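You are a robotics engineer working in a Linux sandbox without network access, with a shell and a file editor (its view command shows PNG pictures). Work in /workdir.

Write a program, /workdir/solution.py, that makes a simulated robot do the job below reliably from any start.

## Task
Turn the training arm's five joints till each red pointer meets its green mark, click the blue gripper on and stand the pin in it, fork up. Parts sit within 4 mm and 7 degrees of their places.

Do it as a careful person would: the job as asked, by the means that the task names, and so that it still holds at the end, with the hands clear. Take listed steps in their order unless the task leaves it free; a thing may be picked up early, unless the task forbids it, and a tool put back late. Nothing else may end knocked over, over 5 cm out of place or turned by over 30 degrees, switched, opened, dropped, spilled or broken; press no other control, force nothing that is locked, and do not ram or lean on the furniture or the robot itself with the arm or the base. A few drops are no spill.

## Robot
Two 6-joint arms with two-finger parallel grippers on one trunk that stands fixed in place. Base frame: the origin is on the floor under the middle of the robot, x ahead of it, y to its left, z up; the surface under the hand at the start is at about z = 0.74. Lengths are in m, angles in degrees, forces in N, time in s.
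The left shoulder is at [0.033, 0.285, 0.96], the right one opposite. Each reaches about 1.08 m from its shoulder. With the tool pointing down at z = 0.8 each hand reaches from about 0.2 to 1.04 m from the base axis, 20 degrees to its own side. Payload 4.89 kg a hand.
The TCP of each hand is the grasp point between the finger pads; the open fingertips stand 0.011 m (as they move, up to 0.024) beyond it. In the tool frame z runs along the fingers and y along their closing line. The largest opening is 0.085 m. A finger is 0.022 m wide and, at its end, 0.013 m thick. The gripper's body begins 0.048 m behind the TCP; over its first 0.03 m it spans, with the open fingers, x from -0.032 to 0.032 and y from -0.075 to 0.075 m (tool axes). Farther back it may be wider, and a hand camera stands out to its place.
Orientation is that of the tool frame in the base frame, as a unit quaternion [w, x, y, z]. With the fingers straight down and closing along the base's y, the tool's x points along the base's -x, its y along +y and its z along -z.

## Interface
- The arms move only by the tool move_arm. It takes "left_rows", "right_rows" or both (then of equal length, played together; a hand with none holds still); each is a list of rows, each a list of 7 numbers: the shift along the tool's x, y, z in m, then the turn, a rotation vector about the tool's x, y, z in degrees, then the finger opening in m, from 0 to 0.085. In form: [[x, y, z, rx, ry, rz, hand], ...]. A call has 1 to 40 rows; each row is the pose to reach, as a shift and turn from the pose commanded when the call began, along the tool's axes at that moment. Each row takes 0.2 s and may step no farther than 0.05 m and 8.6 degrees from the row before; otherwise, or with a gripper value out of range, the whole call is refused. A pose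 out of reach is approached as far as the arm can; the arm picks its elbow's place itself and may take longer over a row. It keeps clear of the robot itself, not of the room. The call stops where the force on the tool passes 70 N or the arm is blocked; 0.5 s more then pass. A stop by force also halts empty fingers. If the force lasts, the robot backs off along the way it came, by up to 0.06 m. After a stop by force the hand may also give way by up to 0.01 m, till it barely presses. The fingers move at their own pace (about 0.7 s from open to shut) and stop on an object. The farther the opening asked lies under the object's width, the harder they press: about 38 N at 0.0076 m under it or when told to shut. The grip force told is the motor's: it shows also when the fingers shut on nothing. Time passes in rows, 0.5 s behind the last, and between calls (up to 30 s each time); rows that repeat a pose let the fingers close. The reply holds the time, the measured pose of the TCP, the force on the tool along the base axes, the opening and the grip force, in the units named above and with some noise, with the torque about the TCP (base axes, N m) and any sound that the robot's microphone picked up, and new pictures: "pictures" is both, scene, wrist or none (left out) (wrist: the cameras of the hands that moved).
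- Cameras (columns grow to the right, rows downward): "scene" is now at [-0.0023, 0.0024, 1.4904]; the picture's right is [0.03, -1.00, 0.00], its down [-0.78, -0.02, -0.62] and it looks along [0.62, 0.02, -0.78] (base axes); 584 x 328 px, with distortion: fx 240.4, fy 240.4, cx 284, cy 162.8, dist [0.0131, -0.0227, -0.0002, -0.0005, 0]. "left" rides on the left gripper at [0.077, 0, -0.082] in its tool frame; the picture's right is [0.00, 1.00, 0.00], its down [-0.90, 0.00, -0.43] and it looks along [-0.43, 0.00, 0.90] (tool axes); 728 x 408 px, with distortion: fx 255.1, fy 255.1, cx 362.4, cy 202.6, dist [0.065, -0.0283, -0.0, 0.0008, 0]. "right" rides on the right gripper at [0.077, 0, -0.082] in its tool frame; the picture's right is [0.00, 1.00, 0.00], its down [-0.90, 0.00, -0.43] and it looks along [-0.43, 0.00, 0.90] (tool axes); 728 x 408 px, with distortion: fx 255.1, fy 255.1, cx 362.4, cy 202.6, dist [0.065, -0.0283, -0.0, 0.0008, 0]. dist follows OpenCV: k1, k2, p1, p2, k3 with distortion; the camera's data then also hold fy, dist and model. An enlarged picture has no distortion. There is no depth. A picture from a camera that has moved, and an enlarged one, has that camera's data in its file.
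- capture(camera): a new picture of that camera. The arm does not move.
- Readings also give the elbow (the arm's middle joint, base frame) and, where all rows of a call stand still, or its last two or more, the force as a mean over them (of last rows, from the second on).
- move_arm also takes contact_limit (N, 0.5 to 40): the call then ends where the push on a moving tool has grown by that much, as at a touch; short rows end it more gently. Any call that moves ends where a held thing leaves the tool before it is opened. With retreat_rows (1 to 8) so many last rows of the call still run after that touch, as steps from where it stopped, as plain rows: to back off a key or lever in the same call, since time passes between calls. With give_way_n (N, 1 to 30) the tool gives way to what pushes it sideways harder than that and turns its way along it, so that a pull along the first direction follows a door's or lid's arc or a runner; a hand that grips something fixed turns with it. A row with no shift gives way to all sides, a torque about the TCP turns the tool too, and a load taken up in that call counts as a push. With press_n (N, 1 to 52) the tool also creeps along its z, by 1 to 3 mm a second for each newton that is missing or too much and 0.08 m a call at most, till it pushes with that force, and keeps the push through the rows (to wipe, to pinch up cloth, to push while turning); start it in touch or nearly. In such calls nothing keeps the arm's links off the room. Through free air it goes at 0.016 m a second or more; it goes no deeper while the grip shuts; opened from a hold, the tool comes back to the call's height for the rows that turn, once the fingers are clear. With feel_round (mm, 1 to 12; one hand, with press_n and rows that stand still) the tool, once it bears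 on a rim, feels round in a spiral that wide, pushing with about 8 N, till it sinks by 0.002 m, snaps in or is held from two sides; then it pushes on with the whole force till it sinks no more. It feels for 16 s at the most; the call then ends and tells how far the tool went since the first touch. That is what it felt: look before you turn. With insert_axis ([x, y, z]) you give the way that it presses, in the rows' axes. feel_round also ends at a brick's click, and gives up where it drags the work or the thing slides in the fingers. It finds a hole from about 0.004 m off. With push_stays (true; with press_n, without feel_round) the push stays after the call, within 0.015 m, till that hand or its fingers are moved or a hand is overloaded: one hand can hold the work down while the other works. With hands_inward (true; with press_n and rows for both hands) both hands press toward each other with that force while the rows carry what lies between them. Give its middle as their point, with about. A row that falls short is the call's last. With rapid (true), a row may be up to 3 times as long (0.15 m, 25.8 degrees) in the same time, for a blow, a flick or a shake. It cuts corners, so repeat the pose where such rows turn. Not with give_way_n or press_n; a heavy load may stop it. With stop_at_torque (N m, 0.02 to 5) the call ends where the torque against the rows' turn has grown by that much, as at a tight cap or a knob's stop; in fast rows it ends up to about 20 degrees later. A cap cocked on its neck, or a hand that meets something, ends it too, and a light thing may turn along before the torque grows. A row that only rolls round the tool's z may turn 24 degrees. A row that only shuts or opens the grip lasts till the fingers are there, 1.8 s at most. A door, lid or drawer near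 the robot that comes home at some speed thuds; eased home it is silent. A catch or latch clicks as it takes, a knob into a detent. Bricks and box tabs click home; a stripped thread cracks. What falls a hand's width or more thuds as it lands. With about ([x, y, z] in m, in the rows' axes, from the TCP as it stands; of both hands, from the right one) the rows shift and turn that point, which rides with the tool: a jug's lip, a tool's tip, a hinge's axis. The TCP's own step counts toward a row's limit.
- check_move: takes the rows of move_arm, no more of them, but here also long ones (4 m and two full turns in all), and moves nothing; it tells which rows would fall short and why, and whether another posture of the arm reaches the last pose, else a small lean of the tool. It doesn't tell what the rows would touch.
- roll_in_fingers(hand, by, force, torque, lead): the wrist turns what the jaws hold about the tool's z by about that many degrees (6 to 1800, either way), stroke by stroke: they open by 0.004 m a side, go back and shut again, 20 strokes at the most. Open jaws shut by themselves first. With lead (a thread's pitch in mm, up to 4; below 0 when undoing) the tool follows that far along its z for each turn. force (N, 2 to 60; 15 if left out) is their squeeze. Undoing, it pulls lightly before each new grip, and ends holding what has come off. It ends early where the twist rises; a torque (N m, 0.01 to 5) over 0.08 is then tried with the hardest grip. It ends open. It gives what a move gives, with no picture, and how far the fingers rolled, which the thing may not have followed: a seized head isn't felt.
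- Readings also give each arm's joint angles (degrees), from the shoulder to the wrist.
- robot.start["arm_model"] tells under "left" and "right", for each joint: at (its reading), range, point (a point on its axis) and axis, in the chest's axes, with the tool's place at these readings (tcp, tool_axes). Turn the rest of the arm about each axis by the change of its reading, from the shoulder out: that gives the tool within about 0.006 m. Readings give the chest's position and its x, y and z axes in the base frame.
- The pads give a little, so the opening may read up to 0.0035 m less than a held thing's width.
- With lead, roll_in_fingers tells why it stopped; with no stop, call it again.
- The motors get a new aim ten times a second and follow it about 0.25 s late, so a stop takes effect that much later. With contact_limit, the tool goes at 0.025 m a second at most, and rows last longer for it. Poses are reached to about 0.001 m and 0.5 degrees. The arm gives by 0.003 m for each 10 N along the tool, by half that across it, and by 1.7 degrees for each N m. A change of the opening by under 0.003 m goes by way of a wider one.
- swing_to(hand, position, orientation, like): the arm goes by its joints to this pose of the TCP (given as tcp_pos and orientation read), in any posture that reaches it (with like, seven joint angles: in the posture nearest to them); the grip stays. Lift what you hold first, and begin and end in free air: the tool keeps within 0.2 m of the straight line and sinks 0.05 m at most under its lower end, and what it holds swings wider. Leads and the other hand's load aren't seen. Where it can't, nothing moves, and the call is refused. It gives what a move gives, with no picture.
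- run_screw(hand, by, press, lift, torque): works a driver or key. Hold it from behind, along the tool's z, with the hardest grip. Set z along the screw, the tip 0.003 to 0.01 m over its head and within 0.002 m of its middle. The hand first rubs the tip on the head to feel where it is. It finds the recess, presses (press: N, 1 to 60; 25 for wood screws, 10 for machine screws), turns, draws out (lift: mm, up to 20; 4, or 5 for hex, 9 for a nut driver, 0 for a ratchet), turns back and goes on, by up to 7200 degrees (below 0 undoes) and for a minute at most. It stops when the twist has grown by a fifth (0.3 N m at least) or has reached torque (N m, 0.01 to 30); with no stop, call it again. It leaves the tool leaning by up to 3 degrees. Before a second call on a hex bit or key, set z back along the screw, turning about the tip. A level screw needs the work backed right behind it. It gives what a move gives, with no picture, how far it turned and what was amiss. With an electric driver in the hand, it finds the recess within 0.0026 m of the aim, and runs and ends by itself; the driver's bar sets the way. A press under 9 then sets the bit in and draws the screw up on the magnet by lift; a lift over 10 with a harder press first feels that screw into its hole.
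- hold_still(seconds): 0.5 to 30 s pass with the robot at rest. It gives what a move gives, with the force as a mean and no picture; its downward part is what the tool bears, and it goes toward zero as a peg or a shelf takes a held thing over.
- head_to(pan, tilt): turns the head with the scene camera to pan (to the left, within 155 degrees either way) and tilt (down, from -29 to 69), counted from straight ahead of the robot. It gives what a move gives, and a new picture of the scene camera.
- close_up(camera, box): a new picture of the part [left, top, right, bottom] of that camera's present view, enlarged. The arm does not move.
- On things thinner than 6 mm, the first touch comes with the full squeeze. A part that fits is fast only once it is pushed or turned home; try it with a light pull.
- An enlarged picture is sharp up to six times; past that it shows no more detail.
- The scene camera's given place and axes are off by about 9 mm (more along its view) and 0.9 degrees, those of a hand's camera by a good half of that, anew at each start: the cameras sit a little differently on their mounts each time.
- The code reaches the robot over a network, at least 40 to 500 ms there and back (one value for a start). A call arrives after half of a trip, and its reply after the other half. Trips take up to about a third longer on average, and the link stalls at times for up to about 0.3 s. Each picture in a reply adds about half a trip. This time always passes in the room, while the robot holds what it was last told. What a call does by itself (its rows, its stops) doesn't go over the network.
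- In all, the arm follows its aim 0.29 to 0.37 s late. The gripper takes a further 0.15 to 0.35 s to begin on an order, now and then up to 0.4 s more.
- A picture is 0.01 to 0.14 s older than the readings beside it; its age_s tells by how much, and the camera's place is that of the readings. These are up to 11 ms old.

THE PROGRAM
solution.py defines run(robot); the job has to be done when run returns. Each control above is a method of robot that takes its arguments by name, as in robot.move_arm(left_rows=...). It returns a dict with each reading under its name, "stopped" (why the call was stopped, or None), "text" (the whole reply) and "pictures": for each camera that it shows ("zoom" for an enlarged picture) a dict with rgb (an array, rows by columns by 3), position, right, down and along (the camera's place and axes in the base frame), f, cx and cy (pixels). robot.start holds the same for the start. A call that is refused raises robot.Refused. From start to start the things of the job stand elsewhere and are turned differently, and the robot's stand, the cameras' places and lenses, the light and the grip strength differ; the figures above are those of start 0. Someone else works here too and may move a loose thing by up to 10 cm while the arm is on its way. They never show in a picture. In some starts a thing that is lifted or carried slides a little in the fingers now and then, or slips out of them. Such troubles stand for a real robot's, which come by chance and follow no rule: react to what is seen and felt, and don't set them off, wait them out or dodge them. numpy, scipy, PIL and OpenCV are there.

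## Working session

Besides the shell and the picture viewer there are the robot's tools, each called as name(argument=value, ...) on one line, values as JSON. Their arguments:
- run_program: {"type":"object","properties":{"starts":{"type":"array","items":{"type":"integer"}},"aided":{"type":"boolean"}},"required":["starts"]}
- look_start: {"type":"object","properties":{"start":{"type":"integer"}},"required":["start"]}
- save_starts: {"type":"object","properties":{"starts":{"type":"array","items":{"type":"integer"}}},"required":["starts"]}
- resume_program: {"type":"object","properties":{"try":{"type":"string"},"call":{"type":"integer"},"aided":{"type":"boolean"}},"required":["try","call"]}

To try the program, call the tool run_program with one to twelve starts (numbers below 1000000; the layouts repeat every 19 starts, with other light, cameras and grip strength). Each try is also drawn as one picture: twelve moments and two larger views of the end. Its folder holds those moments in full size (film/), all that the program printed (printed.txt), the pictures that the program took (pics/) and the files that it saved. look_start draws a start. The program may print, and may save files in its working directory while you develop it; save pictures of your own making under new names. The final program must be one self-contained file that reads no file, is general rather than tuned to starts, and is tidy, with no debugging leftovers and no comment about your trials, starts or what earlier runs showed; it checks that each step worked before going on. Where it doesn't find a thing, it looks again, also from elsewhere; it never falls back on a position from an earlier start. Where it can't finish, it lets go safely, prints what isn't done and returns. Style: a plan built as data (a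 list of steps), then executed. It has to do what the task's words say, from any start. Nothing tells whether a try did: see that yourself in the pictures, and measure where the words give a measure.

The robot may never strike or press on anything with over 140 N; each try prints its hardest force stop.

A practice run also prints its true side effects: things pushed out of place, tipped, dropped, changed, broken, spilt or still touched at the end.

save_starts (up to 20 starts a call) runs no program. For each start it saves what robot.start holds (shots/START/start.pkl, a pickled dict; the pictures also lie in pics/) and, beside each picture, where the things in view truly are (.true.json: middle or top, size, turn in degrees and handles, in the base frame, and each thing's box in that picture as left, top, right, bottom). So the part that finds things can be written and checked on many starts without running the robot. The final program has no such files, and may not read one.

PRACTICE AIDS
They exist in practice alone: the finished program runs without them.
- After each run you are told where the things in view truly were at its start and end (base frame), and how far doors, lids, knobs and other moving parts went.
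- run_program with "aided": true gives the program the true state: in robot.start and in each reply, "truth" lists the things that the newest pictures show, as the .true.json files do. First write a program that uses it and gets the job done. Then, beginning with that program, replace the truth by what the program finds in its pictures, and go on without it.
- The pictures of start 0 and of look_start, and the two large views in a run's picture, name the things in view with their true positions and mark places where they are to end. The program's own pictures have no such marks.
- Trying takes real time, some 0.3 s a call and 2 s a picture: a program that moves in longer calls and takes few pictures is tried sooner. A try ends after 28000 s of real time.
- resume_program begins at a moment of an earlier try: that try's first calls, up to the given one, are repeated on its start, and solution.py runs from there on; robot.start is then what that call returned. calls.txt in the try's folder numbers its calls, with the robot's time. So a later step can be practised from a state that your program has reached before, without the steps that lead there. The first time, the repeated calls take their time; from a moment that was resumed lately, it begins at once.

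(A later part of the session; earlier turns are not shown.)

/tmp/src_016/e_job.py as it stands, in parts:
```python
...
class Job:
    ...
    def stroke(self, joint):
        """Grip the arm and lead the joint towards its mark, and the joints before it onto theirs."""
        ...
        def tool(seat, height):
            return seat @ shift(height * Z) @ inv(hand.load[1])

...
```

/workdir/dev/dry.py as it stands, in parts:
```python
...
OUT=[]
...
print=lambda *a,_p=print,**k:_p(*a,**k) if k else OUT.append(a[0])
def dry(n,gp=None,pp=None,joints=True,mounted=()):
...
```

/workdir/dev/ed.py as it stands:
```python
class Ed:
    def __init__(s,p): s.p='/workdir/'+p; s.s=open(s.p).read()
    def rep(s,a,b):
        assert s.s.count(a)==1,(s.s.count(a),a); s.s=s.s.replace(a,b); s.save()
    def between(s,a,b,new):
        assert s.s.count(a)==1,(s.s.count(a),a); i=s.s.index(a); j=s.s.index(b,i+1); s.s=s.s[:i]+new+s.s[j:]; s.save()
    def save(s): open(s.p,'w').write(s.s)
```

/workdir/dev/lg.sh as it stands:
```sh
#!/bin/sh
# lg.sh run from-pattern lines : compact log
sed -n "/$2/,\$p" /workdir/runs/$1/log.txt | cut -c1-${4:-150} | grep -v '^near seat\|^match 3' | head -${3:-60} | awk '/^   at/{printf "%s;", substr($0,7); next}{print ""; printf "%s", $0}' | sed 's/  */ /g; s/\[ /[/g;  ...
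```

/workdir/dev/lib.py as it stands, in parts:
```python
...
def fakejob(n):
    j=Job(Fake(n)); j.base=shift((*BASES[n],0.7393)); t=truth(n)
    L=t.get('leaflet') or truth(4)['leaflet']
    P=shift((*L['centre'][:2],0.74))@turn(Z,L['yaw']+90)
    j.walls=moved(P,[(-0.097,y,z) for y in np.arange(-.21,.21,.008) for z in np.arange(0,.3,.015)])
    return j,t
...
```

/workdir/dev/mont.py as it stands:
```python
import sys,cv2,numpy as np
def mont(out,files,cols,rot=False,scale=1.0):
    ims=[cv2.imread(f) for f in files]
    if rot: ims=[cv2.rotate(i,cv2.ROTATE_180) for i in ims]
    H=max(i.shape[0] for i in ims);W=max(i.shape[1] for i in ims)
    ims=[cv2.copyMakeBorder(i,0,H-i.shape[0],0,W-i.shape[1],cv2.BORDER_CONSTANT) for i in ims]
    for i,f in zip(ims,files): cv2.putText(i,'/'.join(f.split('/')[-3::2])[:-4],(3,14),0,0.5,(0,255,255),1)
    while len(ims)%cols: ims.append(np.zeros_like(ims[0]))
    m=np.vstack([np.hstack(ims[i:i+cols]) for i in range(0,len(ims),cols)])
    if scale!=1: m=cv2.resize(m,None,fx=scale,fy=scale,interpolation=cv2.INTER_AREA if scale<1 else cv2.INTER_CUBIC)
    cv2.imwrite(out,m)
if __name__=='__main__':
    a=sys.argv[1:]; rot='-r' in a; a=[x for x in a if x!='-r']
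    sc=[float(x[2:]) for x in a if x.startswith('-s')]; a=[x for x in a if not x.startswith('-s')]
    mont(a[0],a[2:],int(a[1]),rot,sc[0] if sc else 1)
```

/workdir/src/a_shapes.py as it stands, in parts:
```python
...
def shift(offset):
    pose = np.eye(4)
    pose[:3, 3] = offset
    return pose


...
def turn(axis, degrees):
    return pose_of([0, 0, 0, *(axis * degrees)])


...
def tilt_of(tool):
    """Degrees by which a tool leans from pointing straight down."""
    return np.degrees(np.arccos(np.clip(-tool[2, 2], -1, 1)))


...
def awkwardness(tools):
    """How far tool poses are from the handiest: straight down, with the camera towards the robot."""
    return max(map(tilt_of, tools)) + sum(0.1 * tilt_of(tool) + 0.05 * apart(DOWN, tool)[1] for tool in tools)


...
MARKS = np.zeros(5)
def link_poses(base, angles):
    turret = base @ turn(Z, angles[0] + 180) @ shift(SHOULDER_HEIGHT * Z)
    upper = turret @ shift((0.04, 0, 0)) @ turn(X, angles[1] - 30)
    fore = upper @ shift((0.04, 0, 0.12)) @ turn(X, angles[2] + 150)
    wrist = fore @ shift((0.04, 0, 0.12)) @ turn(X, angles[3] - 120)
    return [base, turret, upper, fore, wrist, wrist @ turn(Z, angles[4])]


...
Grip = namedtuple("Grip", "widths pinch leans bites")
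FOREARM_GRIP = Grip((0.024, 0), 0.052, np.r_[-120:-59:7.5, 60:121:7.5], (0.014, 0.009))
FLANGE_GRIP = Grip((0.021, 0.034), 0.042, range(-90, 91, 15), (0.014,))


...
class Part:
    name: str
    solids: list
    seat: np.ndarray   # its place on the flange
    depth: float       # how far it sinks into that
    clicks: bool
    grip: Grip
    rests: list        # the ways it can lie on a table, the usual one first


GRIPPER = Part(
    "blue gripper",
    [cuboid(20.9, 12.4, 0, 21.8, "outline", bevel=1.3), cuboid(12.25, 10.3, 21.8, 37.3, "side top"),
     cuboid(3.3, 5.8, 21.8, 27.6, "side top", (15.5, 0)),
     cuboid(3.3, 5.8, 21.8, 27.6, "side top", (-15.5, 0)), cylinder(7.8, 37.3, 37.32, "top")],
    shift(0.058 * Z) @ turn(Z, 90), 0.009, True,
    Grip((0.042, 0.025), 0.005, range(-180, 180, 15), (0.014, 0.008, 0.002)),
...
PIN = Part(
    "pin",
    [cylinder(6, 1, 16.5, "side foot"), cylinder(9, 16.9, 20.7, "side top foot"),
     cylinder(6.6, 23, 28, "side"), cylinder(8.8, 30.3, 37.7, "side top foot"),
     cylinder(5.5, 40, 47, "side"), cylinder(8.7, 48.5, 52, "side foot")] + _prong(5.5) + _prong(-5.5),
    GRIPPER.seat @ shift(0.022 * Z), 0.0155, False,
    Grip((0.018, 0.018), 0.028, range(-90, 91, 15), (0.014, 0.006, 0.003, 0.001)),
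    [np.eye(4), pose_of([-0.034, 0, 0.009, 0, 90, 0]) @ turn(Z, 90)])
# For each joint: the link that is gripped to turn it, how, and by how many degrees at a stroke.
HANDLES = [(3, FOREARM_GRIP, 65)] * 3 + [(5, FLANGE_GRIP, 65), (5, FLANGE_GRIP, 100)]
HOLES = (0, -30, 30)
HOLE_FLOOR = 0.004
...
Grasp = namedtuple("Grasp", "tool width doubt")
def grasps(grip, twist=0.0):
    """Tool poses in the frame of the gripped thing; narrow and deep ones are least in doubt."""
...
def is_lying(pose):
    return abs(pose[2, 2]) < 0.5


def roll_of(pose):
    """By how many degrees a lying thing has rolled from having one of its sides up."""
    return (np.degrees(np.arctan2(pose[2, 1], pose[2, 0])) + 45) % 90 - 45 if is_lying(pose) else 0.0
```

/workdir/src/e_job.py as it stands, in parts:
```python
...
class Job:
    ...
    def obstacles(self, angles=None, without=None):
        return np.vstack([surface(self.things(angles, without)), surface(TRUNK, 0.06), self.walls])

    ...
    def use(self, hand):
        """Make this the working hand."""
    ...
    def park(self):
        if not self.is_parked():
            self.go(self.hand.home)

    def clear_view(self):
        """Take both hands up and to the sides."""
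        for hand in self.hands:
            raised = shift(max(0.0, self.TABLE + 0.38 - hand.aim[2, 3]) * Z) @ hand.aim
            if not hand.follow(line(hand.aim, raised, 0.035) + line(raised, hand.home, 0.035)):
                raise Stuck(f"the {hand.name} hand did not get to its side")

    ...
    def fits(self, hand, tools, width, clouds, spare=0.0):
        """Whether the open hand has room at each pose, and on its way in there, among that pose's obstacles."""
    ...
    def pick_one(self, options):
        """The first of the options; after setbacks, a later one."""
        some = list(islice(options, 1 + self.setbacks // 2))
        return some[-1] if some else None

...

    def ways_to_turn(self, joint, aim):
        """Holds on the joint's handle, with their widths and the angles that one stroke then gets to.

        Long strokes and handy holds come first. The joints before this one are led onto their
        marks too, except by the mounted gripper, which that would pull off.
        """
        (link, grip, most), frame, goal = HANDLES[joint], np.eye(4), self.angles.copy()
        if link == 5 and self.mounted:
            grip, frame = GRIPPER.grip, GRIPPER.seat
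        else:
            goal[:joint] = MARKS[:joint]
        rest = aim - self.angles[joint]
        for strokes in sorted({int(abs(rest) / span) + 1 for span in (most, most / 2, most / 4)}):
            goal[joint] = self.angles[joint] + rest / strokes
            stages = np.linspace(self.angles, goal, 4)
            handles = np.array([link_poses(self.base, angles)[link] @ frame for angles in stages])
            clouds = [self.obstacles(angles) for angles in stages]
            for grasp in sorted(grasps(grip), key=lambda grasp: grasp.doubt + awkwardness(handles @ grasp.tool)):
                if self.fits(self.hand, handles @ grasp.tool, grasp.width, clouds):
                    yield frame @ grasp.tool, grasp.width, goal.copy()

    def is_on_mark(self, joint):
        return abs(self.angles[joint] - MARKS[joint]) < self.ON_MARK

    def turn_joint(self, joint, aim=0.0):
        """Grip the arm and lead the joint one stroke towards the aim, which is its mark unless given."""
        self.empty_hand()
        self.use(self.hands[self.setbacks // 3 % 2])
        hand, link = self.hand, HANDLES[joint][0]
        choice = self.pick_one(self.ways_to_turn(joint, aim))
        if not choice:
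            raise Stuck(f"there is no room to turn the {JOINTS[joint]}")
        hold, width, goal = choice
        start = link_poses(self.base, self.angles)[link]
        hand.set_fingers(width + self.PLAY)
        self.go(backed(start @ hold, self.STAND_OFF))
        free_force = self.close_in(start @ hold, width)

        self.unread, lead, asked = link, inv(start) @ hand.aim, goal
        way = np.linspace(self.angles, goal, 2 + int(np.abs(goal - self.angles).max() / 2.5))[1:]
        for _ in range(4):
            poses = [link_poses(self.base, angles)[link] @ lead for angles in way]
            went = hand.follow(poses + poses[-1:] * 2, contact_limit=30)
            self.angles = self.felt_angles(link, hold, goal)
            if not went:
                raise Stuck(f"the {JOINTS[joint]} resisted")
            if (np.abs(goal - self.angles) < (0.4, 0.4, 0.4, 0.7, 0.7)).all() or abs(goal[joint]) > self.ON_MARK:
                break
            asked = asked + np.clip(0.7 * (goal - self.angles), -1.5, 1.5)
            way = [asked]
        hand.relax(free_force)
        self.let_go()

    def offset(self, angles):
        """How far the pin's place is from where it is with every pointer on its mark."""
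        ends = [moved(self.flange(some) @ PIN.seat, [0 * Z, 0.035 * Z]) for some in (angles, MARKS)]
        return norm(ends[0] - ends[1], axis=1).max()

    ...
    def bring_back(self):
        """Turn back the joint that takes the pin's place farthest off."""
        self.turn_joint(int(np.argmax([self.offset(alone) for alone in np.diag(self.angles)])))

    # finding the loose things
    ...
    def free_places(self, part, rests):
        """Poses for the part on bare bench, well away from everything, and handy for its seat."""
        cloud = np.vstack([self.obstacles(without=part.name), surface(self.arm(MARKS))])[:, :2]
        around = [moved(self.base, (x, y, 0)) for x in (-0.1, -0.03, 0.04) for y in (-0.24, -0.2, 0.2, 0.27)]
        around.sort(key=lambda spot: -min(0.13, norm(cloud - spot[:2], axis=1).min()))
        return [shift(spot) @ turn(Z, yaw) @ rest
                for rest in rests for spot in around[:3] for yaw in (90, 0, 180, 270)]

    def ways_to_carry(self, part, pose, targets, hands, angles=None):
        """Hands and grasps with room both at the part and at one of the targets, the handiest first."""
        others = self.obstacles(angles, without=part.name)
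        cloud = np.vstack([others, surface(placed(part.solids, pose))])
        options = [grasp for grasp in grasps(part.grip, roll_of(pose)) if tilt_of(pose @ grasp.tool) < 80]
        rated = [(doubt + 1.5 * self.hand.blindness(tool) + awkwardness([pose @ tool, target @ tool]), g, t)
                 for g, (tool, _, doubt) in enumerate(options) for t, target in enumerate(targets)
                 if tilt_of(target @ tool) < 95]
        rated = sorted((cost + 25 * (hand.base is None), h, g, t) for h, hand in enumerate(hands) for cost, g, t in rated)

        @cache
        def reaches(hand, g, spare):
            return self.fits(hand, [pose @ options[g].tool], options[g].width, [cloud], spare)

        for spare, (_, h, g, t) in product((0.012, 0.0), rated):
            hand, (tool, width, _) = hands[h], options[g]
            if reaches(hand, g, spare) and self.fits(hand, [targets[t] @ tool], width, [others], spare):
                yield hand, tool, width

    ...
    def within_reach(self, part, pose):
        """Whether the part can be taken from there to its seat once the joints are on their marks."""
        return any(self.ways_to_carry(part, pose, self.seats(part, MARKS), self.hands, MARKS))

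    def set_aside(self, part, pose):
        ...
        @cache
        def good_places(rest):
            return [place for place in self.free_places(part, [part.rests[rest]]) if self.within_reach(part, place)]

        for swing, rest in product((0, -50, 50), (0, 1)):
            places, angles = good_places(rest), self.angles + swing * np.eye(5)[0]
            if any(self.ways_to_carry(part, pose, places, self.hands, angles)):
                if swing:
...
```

```bash
cd /workdir && sed -n 44,60p runs/020_start3/log.txt | cut -c1-170; echo; sed -n 92,128p runs/020_start13/log.txt | cut -c1-170; echo; dev/lg.sh 020_start5 'click the blue' 95
```

```text
== 16 read the joints t 347.1 cpu 34 call 182
angles [ 0.24  0.08  0.03  0.04 -0.1 ] offset 0.3 support [0.53 0.76 0.69 0.54 0.78 0.64] 1 12 13
== 17 click the blue gripper on t 355.1 cpu 37 call 188
match 3 15 [499.24  70.44 739.87   0.     0.    80.95] 0.81 14
match 5 15 [ 495.85 -257.68  739.87    0.      0.    154.6 ] 0.88 15
match 5 1 [ 494.59 -256.67  739.87    0.      0.    154.32] 0.91 16
match 5 15 [ 494.58 -256.67  739.87    0.      0.    154.32] 0.91 17
grip right tilt 15 w 0.042 0.042 F [-0.5 -0.3 -0.6] [ -4.  21. 138. 164.  76. -68.]
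   STOPPED stopped in row 7 (right hand): the held thing left the tool; the commanded pose is now the measured one [-0.5  0.4 -0.3]
PRINT While trying to click the blue gripper on: the right hand was stopped on its way.
   RECOVER 0
== 18 read the joints t 418.1 cpu 52 call 218
angles [ 0.23  0.1   0.03 -0.06  0.05] offset 0.4 support [0.53 0.68 0.68 0.54 0.79 0.65] 1 18 19
== 19 click the blue gripper on t 427.6 cpu 55 call 224
match 3 15 [499.24  70.44 739.87   0.     0.    80.96] 0.81 20
match 5 15 [ 501.62 -335.87  739.87    0.      0.    145.49] 0.33 21
match 5 120 [ 497.36 -345.82  752.07   32.88  108.    108.  ] 0.86 22

   at [ 0.5 -0.1 -0.6] F [ 2.9 -0.5  1. ] snap
== 22 read the joints t 488.1 cpu 67 call 299
near seat blue gripper [-1.03  0.62 -0.58  0.78  0.25  0.05]
near seat blue gripper [-1.03  0.62 -0.58  0.78  0.25  0.05]
angles [0.4  0.1  0.09 0.28 0.34] offset 0.4 support [0.41 0.51 0.44 0.51 0.38 0.41] 1 25 26
== 23 stand the pin in the gripper t 494.9 cpu 70 call 305
match 3 15 [441.37 218.42 738.5    0.     0.   102.96] 0.95 27
match 12 15 [441.63 218.46 742.5    0.     0.   108.86] 0.64 28
match 12 1 [441.17 218.39 742.5    0.     0.   112.19] 0.70 29
match 12 15 [441.22 218.34 742.5    0.     0.   125.08] 0.85 30
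match 12 1 [441.27 218.49 742.5    0.     0.   125.52] 0.84 31
match 12 15 [441.27 218.49 742.5    0.     0.   125.52] 0.84 32
grip right tilt 0 w 0.018 0.0179 F [-0.1  0.3 -0.3] [ 49.  46.  78. 124.  90.  14.]
   STOPPED stopped in row 15 (right hand): the held thing left the tool; the commanded pose is now the measured one [-0.2 -0.2  0. ]
   heard ['heard: thud, thud']
PRINT While trying to stand the pin in the gripper: the right hand was stopped on its way.
   RECOVER 0
== 24 read the joints t 557.4 cpu 87 call 339
near seat blue gripper [-0.86  0.73 -0.52  0.34  0.18 -0.25]
near seat blue gripper [-0.86  0.73 -0.52  0.34  0.18 -0.25]
angles [0.34 0.08 0.16 0.17 0.77] offset 0.5 support [0.66 0.53 0.44 0.67 0.58 0.53] 1 33 34
== 25 stand the pin in the gripper t 562.7 cpu 90 call 345
match 3 15 [441.38 218.41 738.5    0.     0.   102.97] 0.96 35
match 12 15 [428.69 208.83 742.5    0.     0.    12.08] 0.10 36
match 12 15 [447.7  185.92 742.5    0.     0.    35.8 ] 0.10 37
match 12 15 [431.76 248.73 742.5    0.     0.   168.73] 0.09 38
match 3 15 [441.49 218.28 738.5    0.     0.   103.  ] 0.93 39
match 12 15 [440.86 214.59 742.5    0.     0.    23.82] 0.10 40
match 12 15 [445.94 190.95 742.5    0.     0.    -0.27] 0.08 41
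match 12 15 [431.48 248.57 742.5    0.     0.   168.97] 0.11 42
match 3 15 [ 621.7  -163.01  738.5     0.      0.     -2.3 ] 0.51 43
match 3 15 [442.43 218.6  738.5    0.     0.   100.01] 0.44 44
match 3 15 [899.18 144.16 738.5    0.     0.   156.66] 0.28 45
match 12 60 [625.41 -61.83 747.5    6.72 124.09 124.09] 0.72 46
PRINT While trying to stand the pin in the gripper: there is no room to grip the pin.
   RECOVER 1
== 26 read the joints t 683.5 cpu 169 call 503


== 17 click the blue gripper on t 417.3 cpu 41 call 200
match 5 15 [413.43 -236.3 739.55 0. 0. -4.14] 0.83 15
match 5 1 [412.78 -237.02 739.55 0. 0. -4.02] 0.92 16
match 5 15 [412.78 -237.02 739.55 0. 0. -4.02] 0.92 17
grip right tilt 45 w 0.042 0.042 F [-0.9 0. 0.1] [-22. 21. 149. 153. 48. 65.]
sight held [-0.24 0.28 -0.03 -0.02 0. -0.01] support 0.79 w 0.042 18
 seat [0.21 0.41 0.][0.4 -0.2 15.3] F [0. 0.3 -0.5];
sight held [-0.52 0.05 0.96 -0.08 2.48 -0.03] support 0.91 w 0.042 19
 seat [0.22 0.61 0.][-0.2 -0.5 11.4] F [-0.3 -0.2 -0.2];
sight held [-0.05 -0.06 -0.07 0.02 0. -0.01] support 0.89 w 0.042 20
 seat [0.31 0.29 0.][0.1 0.5 11.7] F [0.2 -0.7 0.5];[0.1 0.6 10.4] F [0.6 -0.5 -0.8];[-0. -0.3 9.2] F [0.3 -0.3 -1.];[0.1 -0.2 8.3] F [-1.3 0.8 -0.6];[-0.2 0.1 7.3] F [0.3 0. -1.1];[0. 0. 6.2] F [0.3 -0.6 -0.6];[0.1 -0.2 5.1] F [-0.4 -0.5 -0.8];[0. -0.2 3.7] F [-0.5 0.2 -0.3];[-0.1 0.1 2.8] F [0.1 -0.2 -0.8];[-0.1 -0.1 2.8] F [-0.1 0.2 -0.5];[0.1 -0. 1.4] F [0.1 0.3 -0.6];[0. 0.2 0.5] F [0.4 0.1 -0.2];[0. 0. 0.5] F [0.4 0.1 -1.2];[0. 0. -0.] F [-1.4 0.3 0.3];[0. 0.2 0.] F [-0.2 -1.3 0.3];
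 heard ['heard: snap'][-0.2 0.1 -0.9] F [0.1 0. 2.9] snap;
== 18 read the joints t 574.9 cpu 79 call 272
angles [0.16 -0.07 -0.09 0.02 0.82] offset 0.6 support [0.45 0.71 0.67 0.67 0.62 0.5] 1 21 22
== 19 stand the pin in the gripper t 583.7 cpu 83 call 278
match 12 15 [303.22 33.06 743.55 0. 0. 139.85] 0.76 24
calibrated left [454.51 -109.25 739.56 0. 0. -0.46] [0.23 -0.24 0.16 0.06 0.82] [-0.02 -7.93 8.42 -0.3 -0.26 0.27]
match 12 1 [301.82 31.61 743.55 0. 0. 139.39] 0.85 25
match 12 15 [301.82 31.61 743.55 0. 0. 139.43] 0.85 26
grip left tilt 30 w 0.018 0.0176 F [0.8 -0.4 -0.8] [24. 17. 134. 142. 61. -109.]
sight held [-0.35 -0.06 -0.1 -0.06 0. 0.02] support 0.72 w 0.0176 27
 seat [-0.48 -1.01 0.02][-0.4 0.3 21.5] F [0.2 -0.5 -1.2];
sight held [-0.16 0.03 -0.06 -0.03 0. 0.] support 0.81 w 0.0176 28
 seat [0.4 -1.09 0.01][0.2 -0.2 18.7] F [-0.5 -0.4 -0.7];
sight held [-0.13 -0.07 -0.05 -0.05 0. 0.02] support 0.78 w 0.0176 29
 seat [0.42 -1.21 0.02][0.4 -0.1 17.8] F [0.1 0. -0.7];[0.4 0. 16.5] F [0.5 -0.2 -1.9];[-0.6 0.6 15.1] F [0.2 -0.2 -0.9];[-0.5 0.2 14.6] F [-1.8 0.3 0.9];[-0.6 0.3 14.4] F [-2.3 0.8 3.5];[-0.5 0.3 14.3] F [-2.5 1.2 0.6];[-0.4 0.2 14.1] F [-1.7 -0.3 1.8];[-0.5 0.9 13.2] F [-1.5 1. 4.1];[0. 1. 12.8] F [-1.3 -0.1 -0.8];[-0.2 0.9 12.9] F [-2. 1.3 2.2];[-0.3 0.9 12.7] F [-2.8 0.9 1.9];[-0.2 1.4 12.1] F [-1.4 0.8 4.4];[-0.3 1.6 11.7] F [-2.2 0.6 3.8];[-0.2 1.7 11.6] F [-0.1 0.3 -0.2];[-0.6 2. 11.2] F [-0.9 2.3 2.4];[-0.7 2.3 10.8] F [-1.7 1.2 2.4];[-0.9 2.5 8.7] F [-0.3 0.1 -1.1];[-0.7 2.4 7.5] F [-2.1 0.4 0.1];[-0.6 2.5 6.2] F [-0.3 0.3 -1.];[-0.6 2.6 6.2] F [-1.9 0.7 -1.5];[-0.8 2.2 4.4] F [-3.7 0.7 0.1];[-0.7 2.3 3.2] F [0. 0.3 -1.];[-0.7 2.8 2.5] F [-0.5 0.1 -0.7];[-1. 3. 1.2] F [-0.1 -0.7 -1.];[-0.5 3. 1.] F [0.4 0.2 -0.8];[-1.5 3.3 0.8] F [0.3 1.2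 -0.6];[-1.8 3.2 0.7] F [0.1 1. -0.8];[-1. 3.9 -0.8] F [-0.9 -0.7 -0.9];
== 20 read the joints t 790.1 cpu 119 call 370
angles [0.24 -0.08 1.39 -1.22 0.28] offset 3.1 support [0.81 0.77 0.71 0.92 0.6 0.] 1 30 31
== 21 bring back joints that gave way t 802.4 cpu 122 call 376
PRINT While trying to bring back joints that gave way: there is no room to turn the elbow.
 RECOVER 0
== 22 read the joints t 819.8 cpu 123 call 380
angles [0.18 -0.15 1.28 -1.11 0.48] offset 2.9 support [0.75 0.8 0.65 0.89 0.54 0.] 1 32 33
== 23 take the hands clear t 826.9 cpu 126 call 385
PRINT Done: the pointers are on their marks, the gripper is on and the pin stands in it.
```

View /workdir/runs/020_start13/film.png

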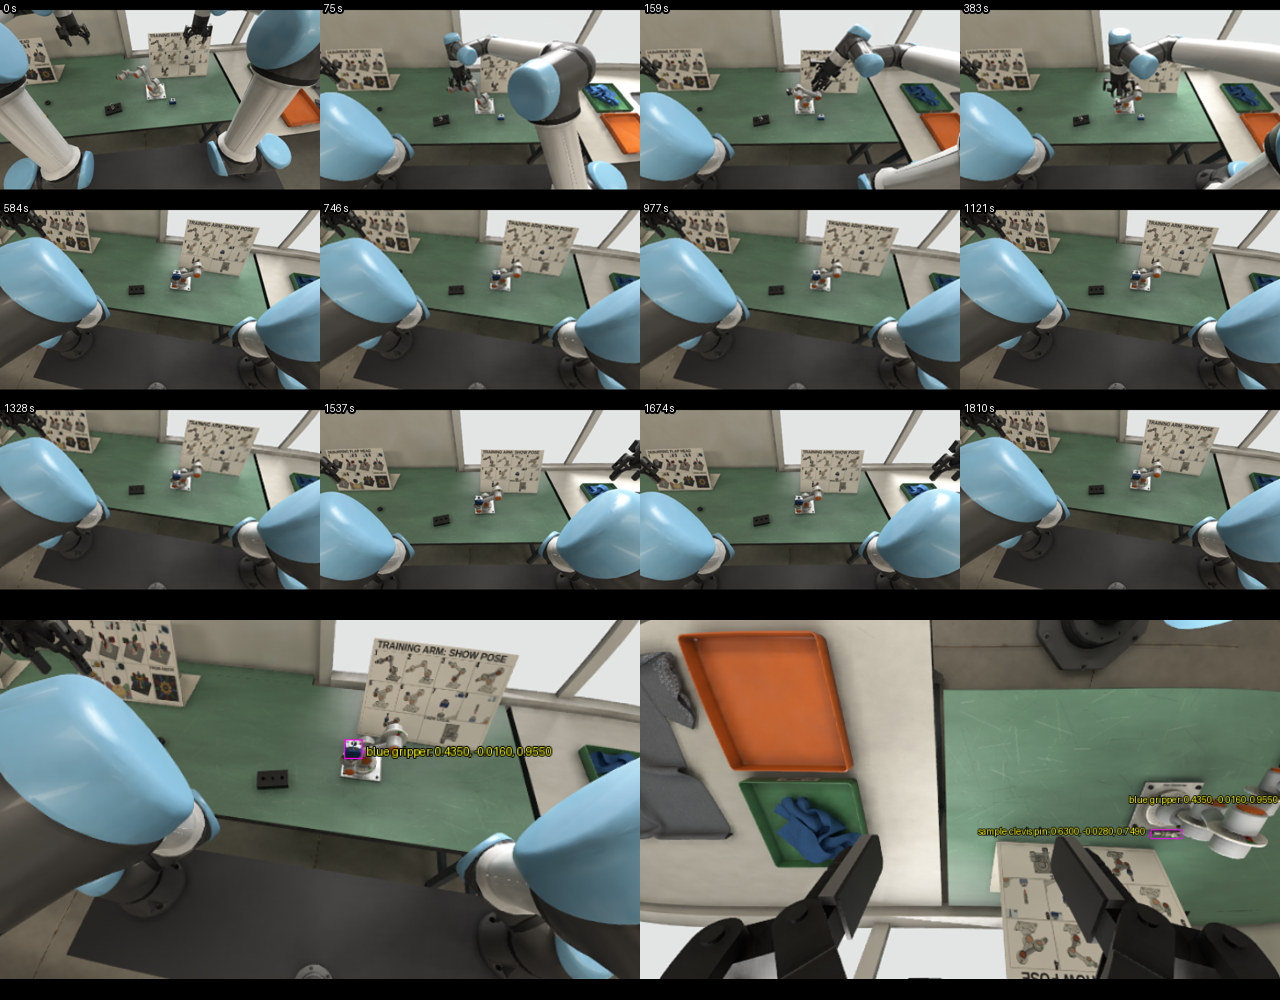

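```bash
cd /workdir && python3 dev/mont.py /tmp/m.png 2 -s0.9 runs/020_start5/ov_026.jpg runs/020_start5/ov_027.jpg runs/020_start5/ov_029.jpg runs/020_start5/ov_020.jpg && for s in 3 7 8 9 11 12; do echo "-- $s"; sed -n '/stand the pin/,$p' runs/020_start$s/log.txt | grep "^grip\|^   at" | awk '/^grip/{print; next}{printf "%s;", substr($0,7)}END{print ""}' | sed 's/  */ /g; s/\[ /[/g; s/ \]/]/g' | awk -F';' '{if(NF>5){print $4";"$5";"$6";"$7";"$8" ... "$(NF-1), NF}else print}'; done
```

```text
-- 3
grip left tilt 0 w 0.018 0.0175 F [-0.7 0.1 0.6] [25. 27. 113. 140. 90. 40.]
[0.7 0.5 17.1] F [-0.4 -0.3 -1.];[-0.3 0.6 16.] F [-1. -0.2 -0.8];[-0.6 -1. 14.7] F [0.6 -0.1 -1.];[-0.9 0.1 13.5] F [0.7 0. -0.3];[0.5 0.1 13.4] F [-1.2 0.1 -0.3] ... [0.1 -0.9 -0.3] F [-0.1 0.1 -0.3] 23
-- 7
grip right tilt 0 w 0.018 0.0176 F [0.8 -1. 1.4] [55. 43. 84. 127. 90. 59.]
[-0.5 0.3 16.6] F [-0.1 0.4 -0.8];[0.6 0.2 15.4] F [0.4 0.6 -0.4];[-0.1 0. 14.3] F [0.3 0. -0.9];[0.4 0.7 12.9] F [0. -0.7 -1.5];[-0.3 -0.9 12.9] F [1.3 -0.8 -1.4] ... [0.6 -0.2 0.1] F [-0.3 0.3 -1.1] 22
-- 8
grip left tilt 0 w 0.018 0.0175 F [-1.2 -1.4 0.6] [11. 64. 42. 107. 90. 41.]
[-0.8 -0.4 18.7] F [0.1 0.3 -0.6];[0.7 0.9 17.2] F [0.1 -0.2 0.1];[0.4 -0.3 16.9] F [-0.8 0.1 -0.9];[0.6 -0.2 15.8] F [0.4 1.3 0.4];[-0.6 0.6 14.4] F [-0.3 0.7 -1.] ... [0.7 -1.2 -0.7] F [-0.6 0.1 0.2] 25
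-- 9
grip right tilt 0 w 0.018 0.0175 F [-0.2 1.5 -0.6] [33. 64. 43. 107. 90. 47.]
[0.4 -0.6 16.7] F [-0.4 0.1 -1.4];[-0.8 0.5 15.5] F [-0.5 -0.5 -1.6];[0.2 0.8 14.2] F [-0.1 -0.5 -0.3];[-0.3 -0.7 12.9] F [0.2 0.9 -0.6];[-0.1 -0.5 12.2] F [0.9 0.2 0.2] ... [0.7 -0.4 -0.9] F [-0.1 -0.2 -0.4] 23
-- 11
grip right tilt 0 w 0.018 0.0176 F [1.2 -0.3 -1.] [46. 47. 76. 123. 90. 23.]
[-0.4 0.3 17.6] F [0.4 1.3 -0.4];[-0.1 0.2 16.] F [0.2 0.2 -0.7];[-0. -0.5 14.9] F [1. 0.5 0.1];[0.9 -0.3 14.6] F [-0.7 -0.1 -1.2];[-0.4 -0.5 13.1] F [0.6 -0.2 -0.1] ... [0.2 -1. -0.5] F [0.2 -0.8 -0.9] 23
-- 12
grip right tilt 0 w 0.018 0.0176 F [-1.1 -0.3 0.6] [29. 45. 79. 124. 90. 17.]
[0.5 0.1 16.] F [-0.2 0.7 -0.5];[0.4 0.5 15.5] F [-0.2 -0.5 -1.3];[-0.9 -0.6 14.3] F [0.7 -0.4 -1.2];[0.5 0.5 13.2] F [0.1 -0.5 -0.8];[0.2 0.2 12.6] F [-0.5 0.5 -0.6] ... [3.5 -0.8 -0.1] F [-0.4 -1.8 -1.5] 22
```

View /tmp/m.png

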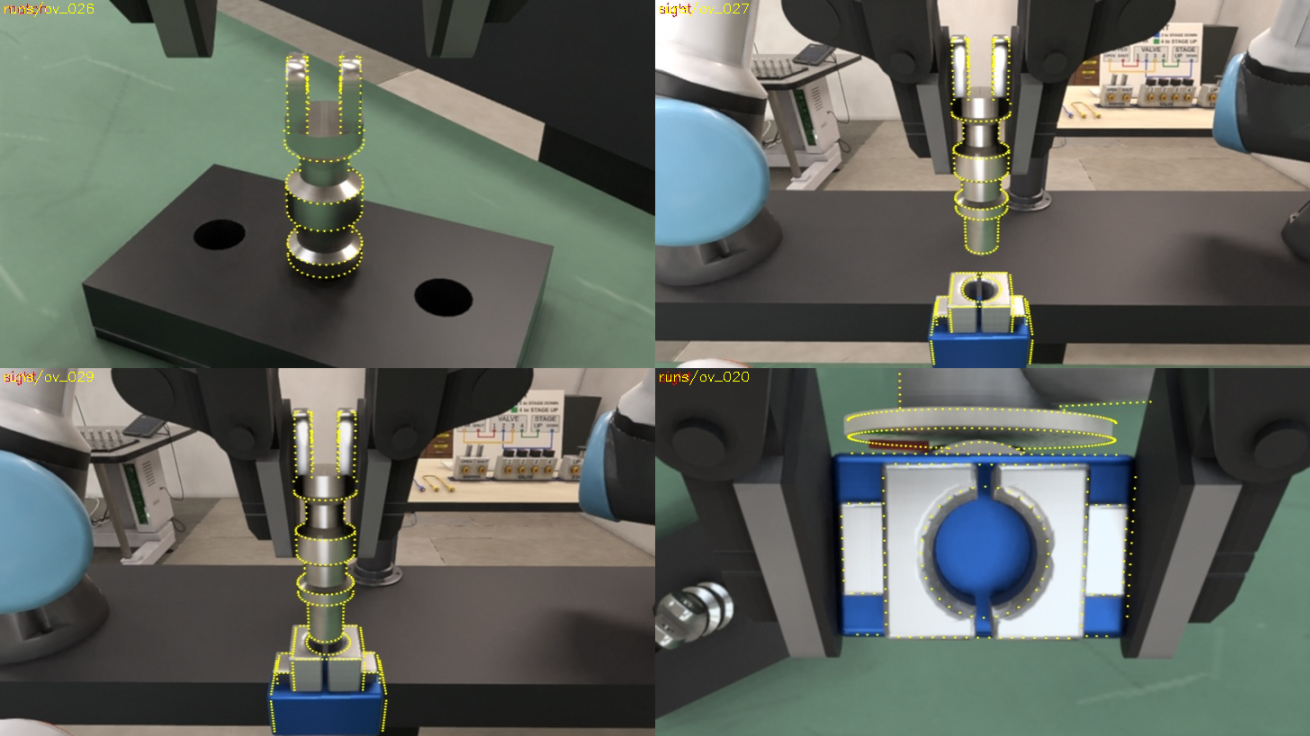

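```bash
cd /workdir && cp -r src /workdir/dev/src_020 && python3 - <<'E'
exec(open('/workdir/dev/ed.py').read())
e=Ed('src/a_shapes.py')
e.rep('''FOREARM_GRIP = Grip((0.024, 0), 0.052, np.r_[-120:-59:7.5, 60:121:7.5], (0.014, 0.009))
FLANGE_GRIP = Grip((0.021, 0.034), 0.042, range(-90, 91, 15), (0.014,))
''','')
e.rep('''    solids: list
    seat:''','''    solids: list
    size: tuple        # of the box round it, which stands on its origin
    seat:''')
e.rep('''    shift(0.058 * Z) @ turn(Z, 90), 0.009, True,''','''    (0.0418, 0.0248, 0.0373), shift(0.058 * Z) @ turn(Z, 90), 0.009, True,''')
e.rep('''    GRIPPER.seat @ shift(0.022 * Z), 0.0155, False,''','''    (0.018, 0.018, 0.068), GRIPPER.seat @ shift(0.022 * Z), 0.0155, False,''')
e.rep('''# For each joint: the link that is gripped to turn it, how, and by how many degrees at a stroke.
HANDLES = [(3, FOREARM_GRIP, 65)] * 3 + [(5, FLANGE_GRIP, 65), (5, FLANGE_GRIP, 100)]
''','''
# Where the training arm is gripped: a link, a frame on that, and the grip in that frame.
Handle = namedtuple("Handle", "link frame grip")
FOREARM = Handle(3, np.eye(4), Grip((0.024, 0), 0.052, np.r_[-120:-59:7.5, 60:121:7.5], (0.014, 0.009)))
WRIST_HUB = Handle(4, turn(Y, 90), Grip((0, 0.034), -0.01, range(-75, 76, 15), (0.012,)))
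FLANGE = Handle(5, np.eye(4), Grip((0.021, 0.034), 0.042, range(-90, 91, 15), (0.014,)))
CAPPED_FLANGE = Handle(5, GRIPPER.seat, GRIPPER.grip)
# For each joint: its handles while the flange is bare and once it is not, and the longest stroke.
HANDLES = [[FOREARM, WRIST_HUB]] * 3 + [[FLANGE, WRIST_HUB], [FLANGE]]
LATER_HANDLES = [[WRIST_HUB, FOREARM]] * 3 + [[WRIST_HUB, CAPPED_FLANGE], [CAPPED_FLANGE]]
STROKES = (65, 65, 65, 65, 100)

''')
e.rep('''    return (np.degrees(np.arctan2(pose[2, 1], pose[2, 0])) + 45) % 90 - 45 if is_lying(pose) else 0.0
''','''    return (np.degrees(np.arctan2(pose[2, 1], pose[2, 0])) + 45) % 90 - 45 if is_lying(pose) else 0.0


def is_upright(pose):
    return pose[2, 2] > 0.99


def footprint(part, pose):
    """A frame under the middle of the part as it lies, in the part's own frame, and the part's size along it."""
    middle = shift(part.size[2] / 2 * Z) @ turn(Z, roll_of(pose))
    upward = (pose @ middle)[2, :3]
    order = np.roll(range(3), 2 - np.abs(upward).argmax())
    axes, size = np.eye(4), np.array(part.size)[order]
    axes[:3, :3] = np.eye(3)[:, order] * np.sign(upward[order[2]]) ** np.array([1, 0, 1])
    return middle @ axes @ shift(-size[2] / 2 * Z), size


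def part_grasps(part, pose):
    """The part's usual grasps, and makeshift ones across whatever sides of it stand upright."""
    yield from grasps(part.grip, roll_of(pose))
    frame, size = footprint(part, pose)
    for grasp, share in product(grasps(Grip(size[:2], 0.003, range(-60, 61, 15), (0.008,))), (0, -0.3, 0.3)):
        aside = np.cross(grasp.tool[:3, 1], Z) * size * share
        yield Grasp(frame @ shift(aside) @ grasp.tool, grasp.width, grasp.doubt + 60 + 50 * abs(share))
''')
e=Ed('src/e_job.py')
e.between('''    def ways_to_turn(self, joint, aim):''','''    def is_on_mark''','''    def ways_to_turn(self, joint, aim):
        """Links to hold, with the hold, its width and the angles that one stroke then gets to.

        Long strokes and handy holds come first. The joints before this one are led onto their
        marks too, except by the mounted gripper, which that would pull off.
        """
        rest = aim - self.angles[joint]
        counts = sorted({int(abs(rest) / STROKES[joint] * finer) + 1 for finer in (1, 2, 4)})
        for strokes, handle in product(counts, (LATER_HANDLES if self.mounted else HANDLES)[joint]):
            goal = self.angles.copy()
            goal[joint] += rest / strokes
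            if handle is not CAPPED_FLANGE:
                goal[:joint] = MARKS[:joint]
            stages = np.linspace(self.angles, goal, 4)
            frames = np.array([link_poses(self.base, angles)[handle.link] @ handle.frame for angles in stages])
            clouds = [self.obstacles(angles) for angles in stages]
            for grasp in sorted(grasps(handle.grip), key=lambda grasp: grasp.doubt + awkwardness(frames @ grasp.tool)):
                if self.fits(self.hand, frames @ grasp.tool, grasp.width, clouds):
                    yield handle.link, handle.frame @ grasp.tool, grasp.width, goal

''')
e.rep('''        hand, link = self.hand, HANDLES[joint][0]
        choice = self.pick_one(self.ways_to_turn(joint, aim))
''','''        hand, choice = self.hand, self.pick_one(self.ways_to_turn(joint, aim))
''')
e.rep("        hold, width, goal = choice\n","        link, hold, width, goal = choice\n")
e.rep('''        """Turn back the joint that takes the pin's place farthest off."""
        self.turn_joint(int(np.argmax([self.offset(alone) for alone in np.diag(self.angles)])))
''','''        """Lead the joints up to the wrist back onto their marks."""
        self.turn_joint(3)
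''')
e.rep('''        options = [grasp for grasp in grasps(part.grip, roll_of(pose)) if tilt_of(pose @ grasp.tool) < 80]
''','''        options = [grasp for grasp in part_grasps(part, pose) if tilt_of(pose @ grasp.tool) < 80]
''')
e.rep('''        @cache
        def good_places(rest):
            return [place for place in self.free_places(part, [part.rests[rest]]) if self.within_reach(part, place)]

        for swing, rest in product((0, -50, 50), (0, 1)):
''','''        rests = part.rests[:2] + [inv(footprint(part, pose)[0])]

        @cache
        def good_places(rest):
            return [place for place in self.free_places(part, [rests[rest]]) if self.within_reach(part, place)]

        for swing, rest in product((0, -50, 50), range(3)):
''')
E
grep -n "def between" -A8 dev/ed.py; cat > /tmp/t.py <<'E'
src=open('dev/dry.py').read().split("if __name__")[0]
exec(src)
for n in map(int,sys.argv[1:]):
    j,t=fakejob(n); j.clear_view(); j.use(j.hands[0]); j.park(); j.mounted=[GRIPPER,PIN]; j.angles=np.array([.2,0,1.4,-1.2,0]); OUT.clear(); t0=time.time()
    for f in (j.bring_back, lambda: j.turn_joint(4), lambda: setattr(j,'mounted',[GRIPPER]), lambda:j.turn_joint(0,50), lambda:j.turn_joint(0), lambda:j.turn_joint(0,-50),lambda:j.turn_joint(0)):
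        try: f(); j.park(); OUT.append('%.0f'%j.angles[0])
        except Stuck as s: OUT.append(str(s))
    print(n,' '.join(OUT),round(time.time()-t0),flush=True)
E
export OMP_NUM_THREADS=1; echo 0 1 2 3 4 5 7 10 14 15 | xargs -P 2 -n 1 python3 /tmp/t.py
```

```text
5:    def between(s,a,b,new):
6-        assert s.s.count(a)==1,(s.s.count(a),a); i=s.s.index(a); j=s.s.index(b,i+1); s.s=s.s[:i]+new+s.s[j:]; s.save()
7-    def save(s): open(s.p,'w').write(s.s)
1 r45/42 0 r45/42 0 0 there is no room to turn the turret r1/24 0 there is no room to turn the turret r1/24 0 15
0 r45/34 0 r45/42 0 0 r45/34 50 r45/34 0 r45/34 -50 r45/34 0 21
3 r45/42 0 r45/42 0 0 there is no room to turn the turret r1/24 0 there is no room to turn the turret r1/24 0 15
2 r45/34 0 r45/42 0 0 r45/34 50 r45/34 0 r45/34 -50 r45/34 0 33
4 r45/34 0 r45/42 0 0 r45/34 50 r45/34 0 r45/34 -50 r45/34 0 13
5 r45/42 0 r45/42 0 0 there is no room to turn the turret r1/24 0 there is no room to turn the turret r1/24 0 16
7 r45/42 0 r45/42 0 0 there is no room to turn the turret r1/24 0 there is no room to turn the turret r1/24 0 19
10 r45/42 0 r45/42 0 0 there is no room to turn the turret r1/24 0 r1/24 -50 r1/24 0 14
15 r45/42 0 r45/42 0 0 there is no room to turn the turret r1/24 0 there is no room to turn the turret r1/24 0 18
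14 r45/34 0 r45/42 0 0 r45/34 50 r45/34 0 r45/34 -50 r45/34 0 41
```

```bash
cd /workdir && python3 - <<'E'
exec(open('/workdir/dev/ed.py').read())
e=Ed('src/a_shapes.py')
e.between('FOREARM = Handle(','STROKES =','''FOREARM = [Handle(3, turn(Z, twist), Grip((0.024, 0), 0.052, np.r_[-120:-59:7.5, 60:121:7.5], (0.014, 0.009)))
           for twist in (0, -25, 25, -50, 50)]
FLANGE = [Handle(5, np.eye(4), Grip((0.021, 0.034), 0.042, range(-90, 91, 15), (0.014,)))]
CAPPED_FLANGE = [Handle(5, GRIPPER.seat, GRIPPER.grip)]
''')
e=Ed('src/e_job.py')
e.rep('''        for strokes, handle in product(counts, (LATER_HANDLES if self.mounted else HANDLES)[joint]):
''','''        handles = FOREARM if joint < 3 else CAPPED_FLANGE if self.mounted else FLANGE
        for strokes, handle in product(counts, handles):
''')
e.rep("handle is not CAPPED_FLANGE","handles is not CAPPED_FLANGE")
e.rep('''        """Lead the joints up to the wrist back onto their marks."""
        self.turn_joint(3)
''','''        """Turn back the joint that takes the pin's place farthest off."""
        self.turn_joint(int(np.argmax([self.offset(alone) for alone in np.diag(self.angles)])))
''')
E
sed -i 's/np.array(\[.2,0,1.4,-1.2,0\])/np.array([.2,0,2.4,-1.2,0])/' /tmp/t.py
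export OMP_NUM_THREADS=1; echo 0 1 2 3 4 5 7 10 14 15 | xargs -P 2 -n 1 python3 /tmp/t.py
```

```text
1 there is no room to turn the elbow r45/42 0 0 there is no room to turn the turret there is no room to turn the turret there is no room to turn the turret there is no room to turn the turret 45
0 there is no room to turn the elbow r45/42 0 0 there is no room to turn the turret there is no room to turn the turret there is no room to turn the turret there is no room to turn the turret 52
2 there is no room to turn the elbow r45/42 0 0 there is no room to turn the turret there is no room to turn the turret there is no room to turn the turret there is no room to turn the turret 46
3 there is no room to turn the elbow r45/42 0 0 there is no room to turn the turret there is no room to turn the turret there is no room to turn the turret there is no room to turn the turret 45
5 there is no room to turn the elbow r45/42 0 0 there is no room to turn the turret there is no room to turn the turret there is no room to turn the turret there is no room to turn the turret 52
4 there is no room to turn the elbow r45/42 0 0 there is no room to turn the turret there is no room to turn the turret there is no room to turn the turret there is no room to turn the turret 62
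7 there is no room to turn the elbow r45/42 0 0 there is no room to turn the turret there is no room to turn the turret there is no room to turn the turret there is no room to turn the turret 40
10 there is no room to turn the elbow r45/42 0 0 there is no room to turn the turret there is no room to turn the turret there is no room to turn the turret there is no room to turn the turret 41
14 there is no room to turn the elbow r45/42 0 0 there is no room to turn the turret there is no room to turn the turret there is no room to turn the turret there is no room to turn the turret 50
15 there is no room to turn the elbow r45/42 0 0 there is no room to turn the turret there is no room to turn the turret there is no room to turn the turret there is no room to turn the turret 47
```

```bash
cd /workdir && cat > /tmp/t2.py <<'E'
src=open('dev/dry.py').read().split("if __name__")[0]
exec(src)
for n in map(int,sys.argv[1:]):
  j,t=fakejob(n); j.clear_view(); j.use(j.hands[0]); j.park(); 
  for mounted,ang in (([GRIPPER,PIN],[0,0,2.4,-1.2,0]),([GRIPPER],[50,0,1,0,0]),([GRIPPER],[-50,0,1,0,0])):
    j.mounted=mounted; j.angles=np.array(ang,float); cloud=j.obstacles(); L=link_poses(j.base,j.angles)[3]; out=[]
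    for slide,twist in product((0,0.01),(-40,-20,0,20,40)):
        F=L@shift(slide*Z)@turn(Z,twist); ok=[]
        for g in grasps(Grip((0.024,0),0.052,np.r_[-120:-59:15,60:121:15],(0.009,0.005))):
            if tilt_of(F@g.tool)<80 and j.fits(j.hand,[F@g.tool],g.width,[cloud]): ok.append((round(tilt_of(F@g.tool)),round((400*g.width-g.doubt)/3)))
        out.append(f'{slide}/{twist}:{sorted(set(ok))[:3]}')
    print(n,ang,' '.join(out).replace(', ',','),flush=True)
E
export OMP_NUM_THREADS=1; echo 1 5 4 | xargs -P 2 -n 1 python3 /tmp/t2.py
```

```text
1 [0, 0, 2.4, -1.2, 0] 0/-40:[] 0/-20:[] 0/0:[] 0/20:[] 0/40:[] 0.01/-40:[] 0.01/-20:[] 0.01/0:[] 0.01/20:[] 0.01/40:[(40,5),(40,9),(50,5)]
5 [0, 0, 2.4, -1.2, 0] 0/-40:[] 0/-20:[] 0/0:[] 0/20:[] 0/40:[] 0.01/-40:[] 0.01/-20:[] 0.01/0:[] 0.01/20:[] 0.01/40:[(40,5),(40,9),(50,5)]
1 [50, 0, 1, 0, 0] 0/-40:[(34,5)] 0/-20:[(17,5)] 0/0:[(1,5)] 0/20:[] 0/40:[(60,9)] 0.01/-40:[] 0.01/-20:[] 0.01/0:[] 0.01/20:[] 0.01/40:[(40,5),(40,9),(49,5)]
5 [50, 0, 1, 0, 0] 0/-40:[(34,5)] 0/-20:[(17,5)] 0/0:[(1,5)] 0/20:[] 0/40:[(60,9)] 0.01/-40:[] 0.01/-20:[] 0.01/0:[] 0.01/20:[] 0.01/40:[(40,5),(40,9),(49,5)]
1 [-50, 0, 1, 0, 0] 0/-40:[(34,5)] 0/-20:[(17,5)] 0/0:[(1,5)] 0/20:[] 0/40:[(60,9)] 0.01/-40:[] 0.01/-20:[] 0.01/0:[] 0.01/20:[] 0.01/40:[(40,5),(40,9),(60,5)]
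5 [-50, 0, 1, 0, 0] 0/-40:[(34,5)] 0/-20:[(17,5)] 0/0:[(1,5),(1,9)] 0/20:[] 0/40:[(60,9)] 0.01/-40:[] 0.01/-20:[] 0.01/0:[] 0.01/20:[] 0.01/40:[(40,5),(40,9),(49,5)]
4 [0, 0, 2.4, -1.2, 0] 0/-40:[] 0/-20:[] 0/0:[] 0/20:[] 0/40:[] 0.01/-40:[] 0.01/-20:[] 0.01/0:[] 0.01/20:[] 0.01/40:[]
4 [50, 0, 1, 0, 0] 0/-40:[(34,5)] 0/-20:[(17,5)] 0/0:[(1,5)] 0/20:[] 0/40:[(60,9)] 0.01/-40:[] 0.01/-20:[] 0.01/0:[] 0.01/20:[] 0.01/40:[(40,5),(40,9),(49,5)]
4 [-50, 0, 1, 0, 0] 0/-40:[(34,5)] 0/-20:[(17,5)] 0/0:[(1,5),(1,9)] 0/20:[] 0/40:[] 0.01/-40:[] 0.01/-20:[] 0.01/0:[] 0.01/20:[] 0.01/40:[]
```

```bash
cd /workdir && python3 - <<'E'
exec(open('/workdir/dev/ed.py').read())
e=Ed('src/a_shapes.py')
e.between('FOREARM = [Handle(','STROKES =','''FOREARM_GRIP = Grip((0.024, 0), 0.052, np.r_[-120:-59:7.5, 60:121:7.5], (0.014, 0.009))
FOREARM = [Handle(3, np.eye(4), FOREARM_GRIP),
           Handle(3, shift(0.01 * Z) @ turn(Z, 40), FOREARM_GRIP),
           Handle(4, turn(Y, 90), Grip((0, 0.034), -0.01, range(-75, 76, 15), (0.012,)))]
FLANGE = [Handle(5, np.eye(4), Grip((0.021, 0.034), 0.042, range(-90, 91, 15), (0.014,)))]
CAPPED_FLANGE = [Handle(5, GRIPPER.seat, GRIPPER.grip)]
''')
e.rep("STROKES = (65, 65, 65, 65, 100)\n","STROKES = (65, 65, 65, 65, 100)   # the most that each joint is turned with one grip\n")
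E
export OMP_NUM_THREADS=1; echo 0 1 2 3 4 5 7 10 14 15 | xargs -P 2 -n 1 python3 /tmp/t.py
```

```text
1 r50/24 0 r45/42 0 0 r48/24 50 r48/24 0 r40/24 -50 r40/24 0 17
0 r40/24 0 r45/42 0 0 r40/24 50 r40/24 0 r40/24 -50 r40/24 0 18
3 r50/24 0 r45/42 0 0 r48/24 50 r48/24 0 r65/24 -50 r65/24 0 20
2 r50/24 0 r45/42 0 0 r48/24 50 r48/24 0 r45/34 -50 r45/34 0 28
5 r50/24 0 r45/42 0 0 r48/24 50 r48/24 0 r48/24 -50 r48/24 0 14
4 r45/34 0 r45/42 0 0 r45/34 50 r45/34 0 r45/34 -50 r45/34 0 25
10 r50/24 0 r45/42 0 0 r48/24 50 r48/24 0 r40/24 -50 r40/24 0 12
7 r55/24 0 r45/42 0 0 r54/24 50 r54/24 0 r59/24 -12 r59/24 0 32
14 r40/24 0 r45/42 0 0 r48/24 50 r48/24 0 r48/24 -50 r48/24 0 14
15 r50/24 0 r45/42 0 0 r48/24 50 r48/24 0 r40/24 -50 r40/24 0 10
```

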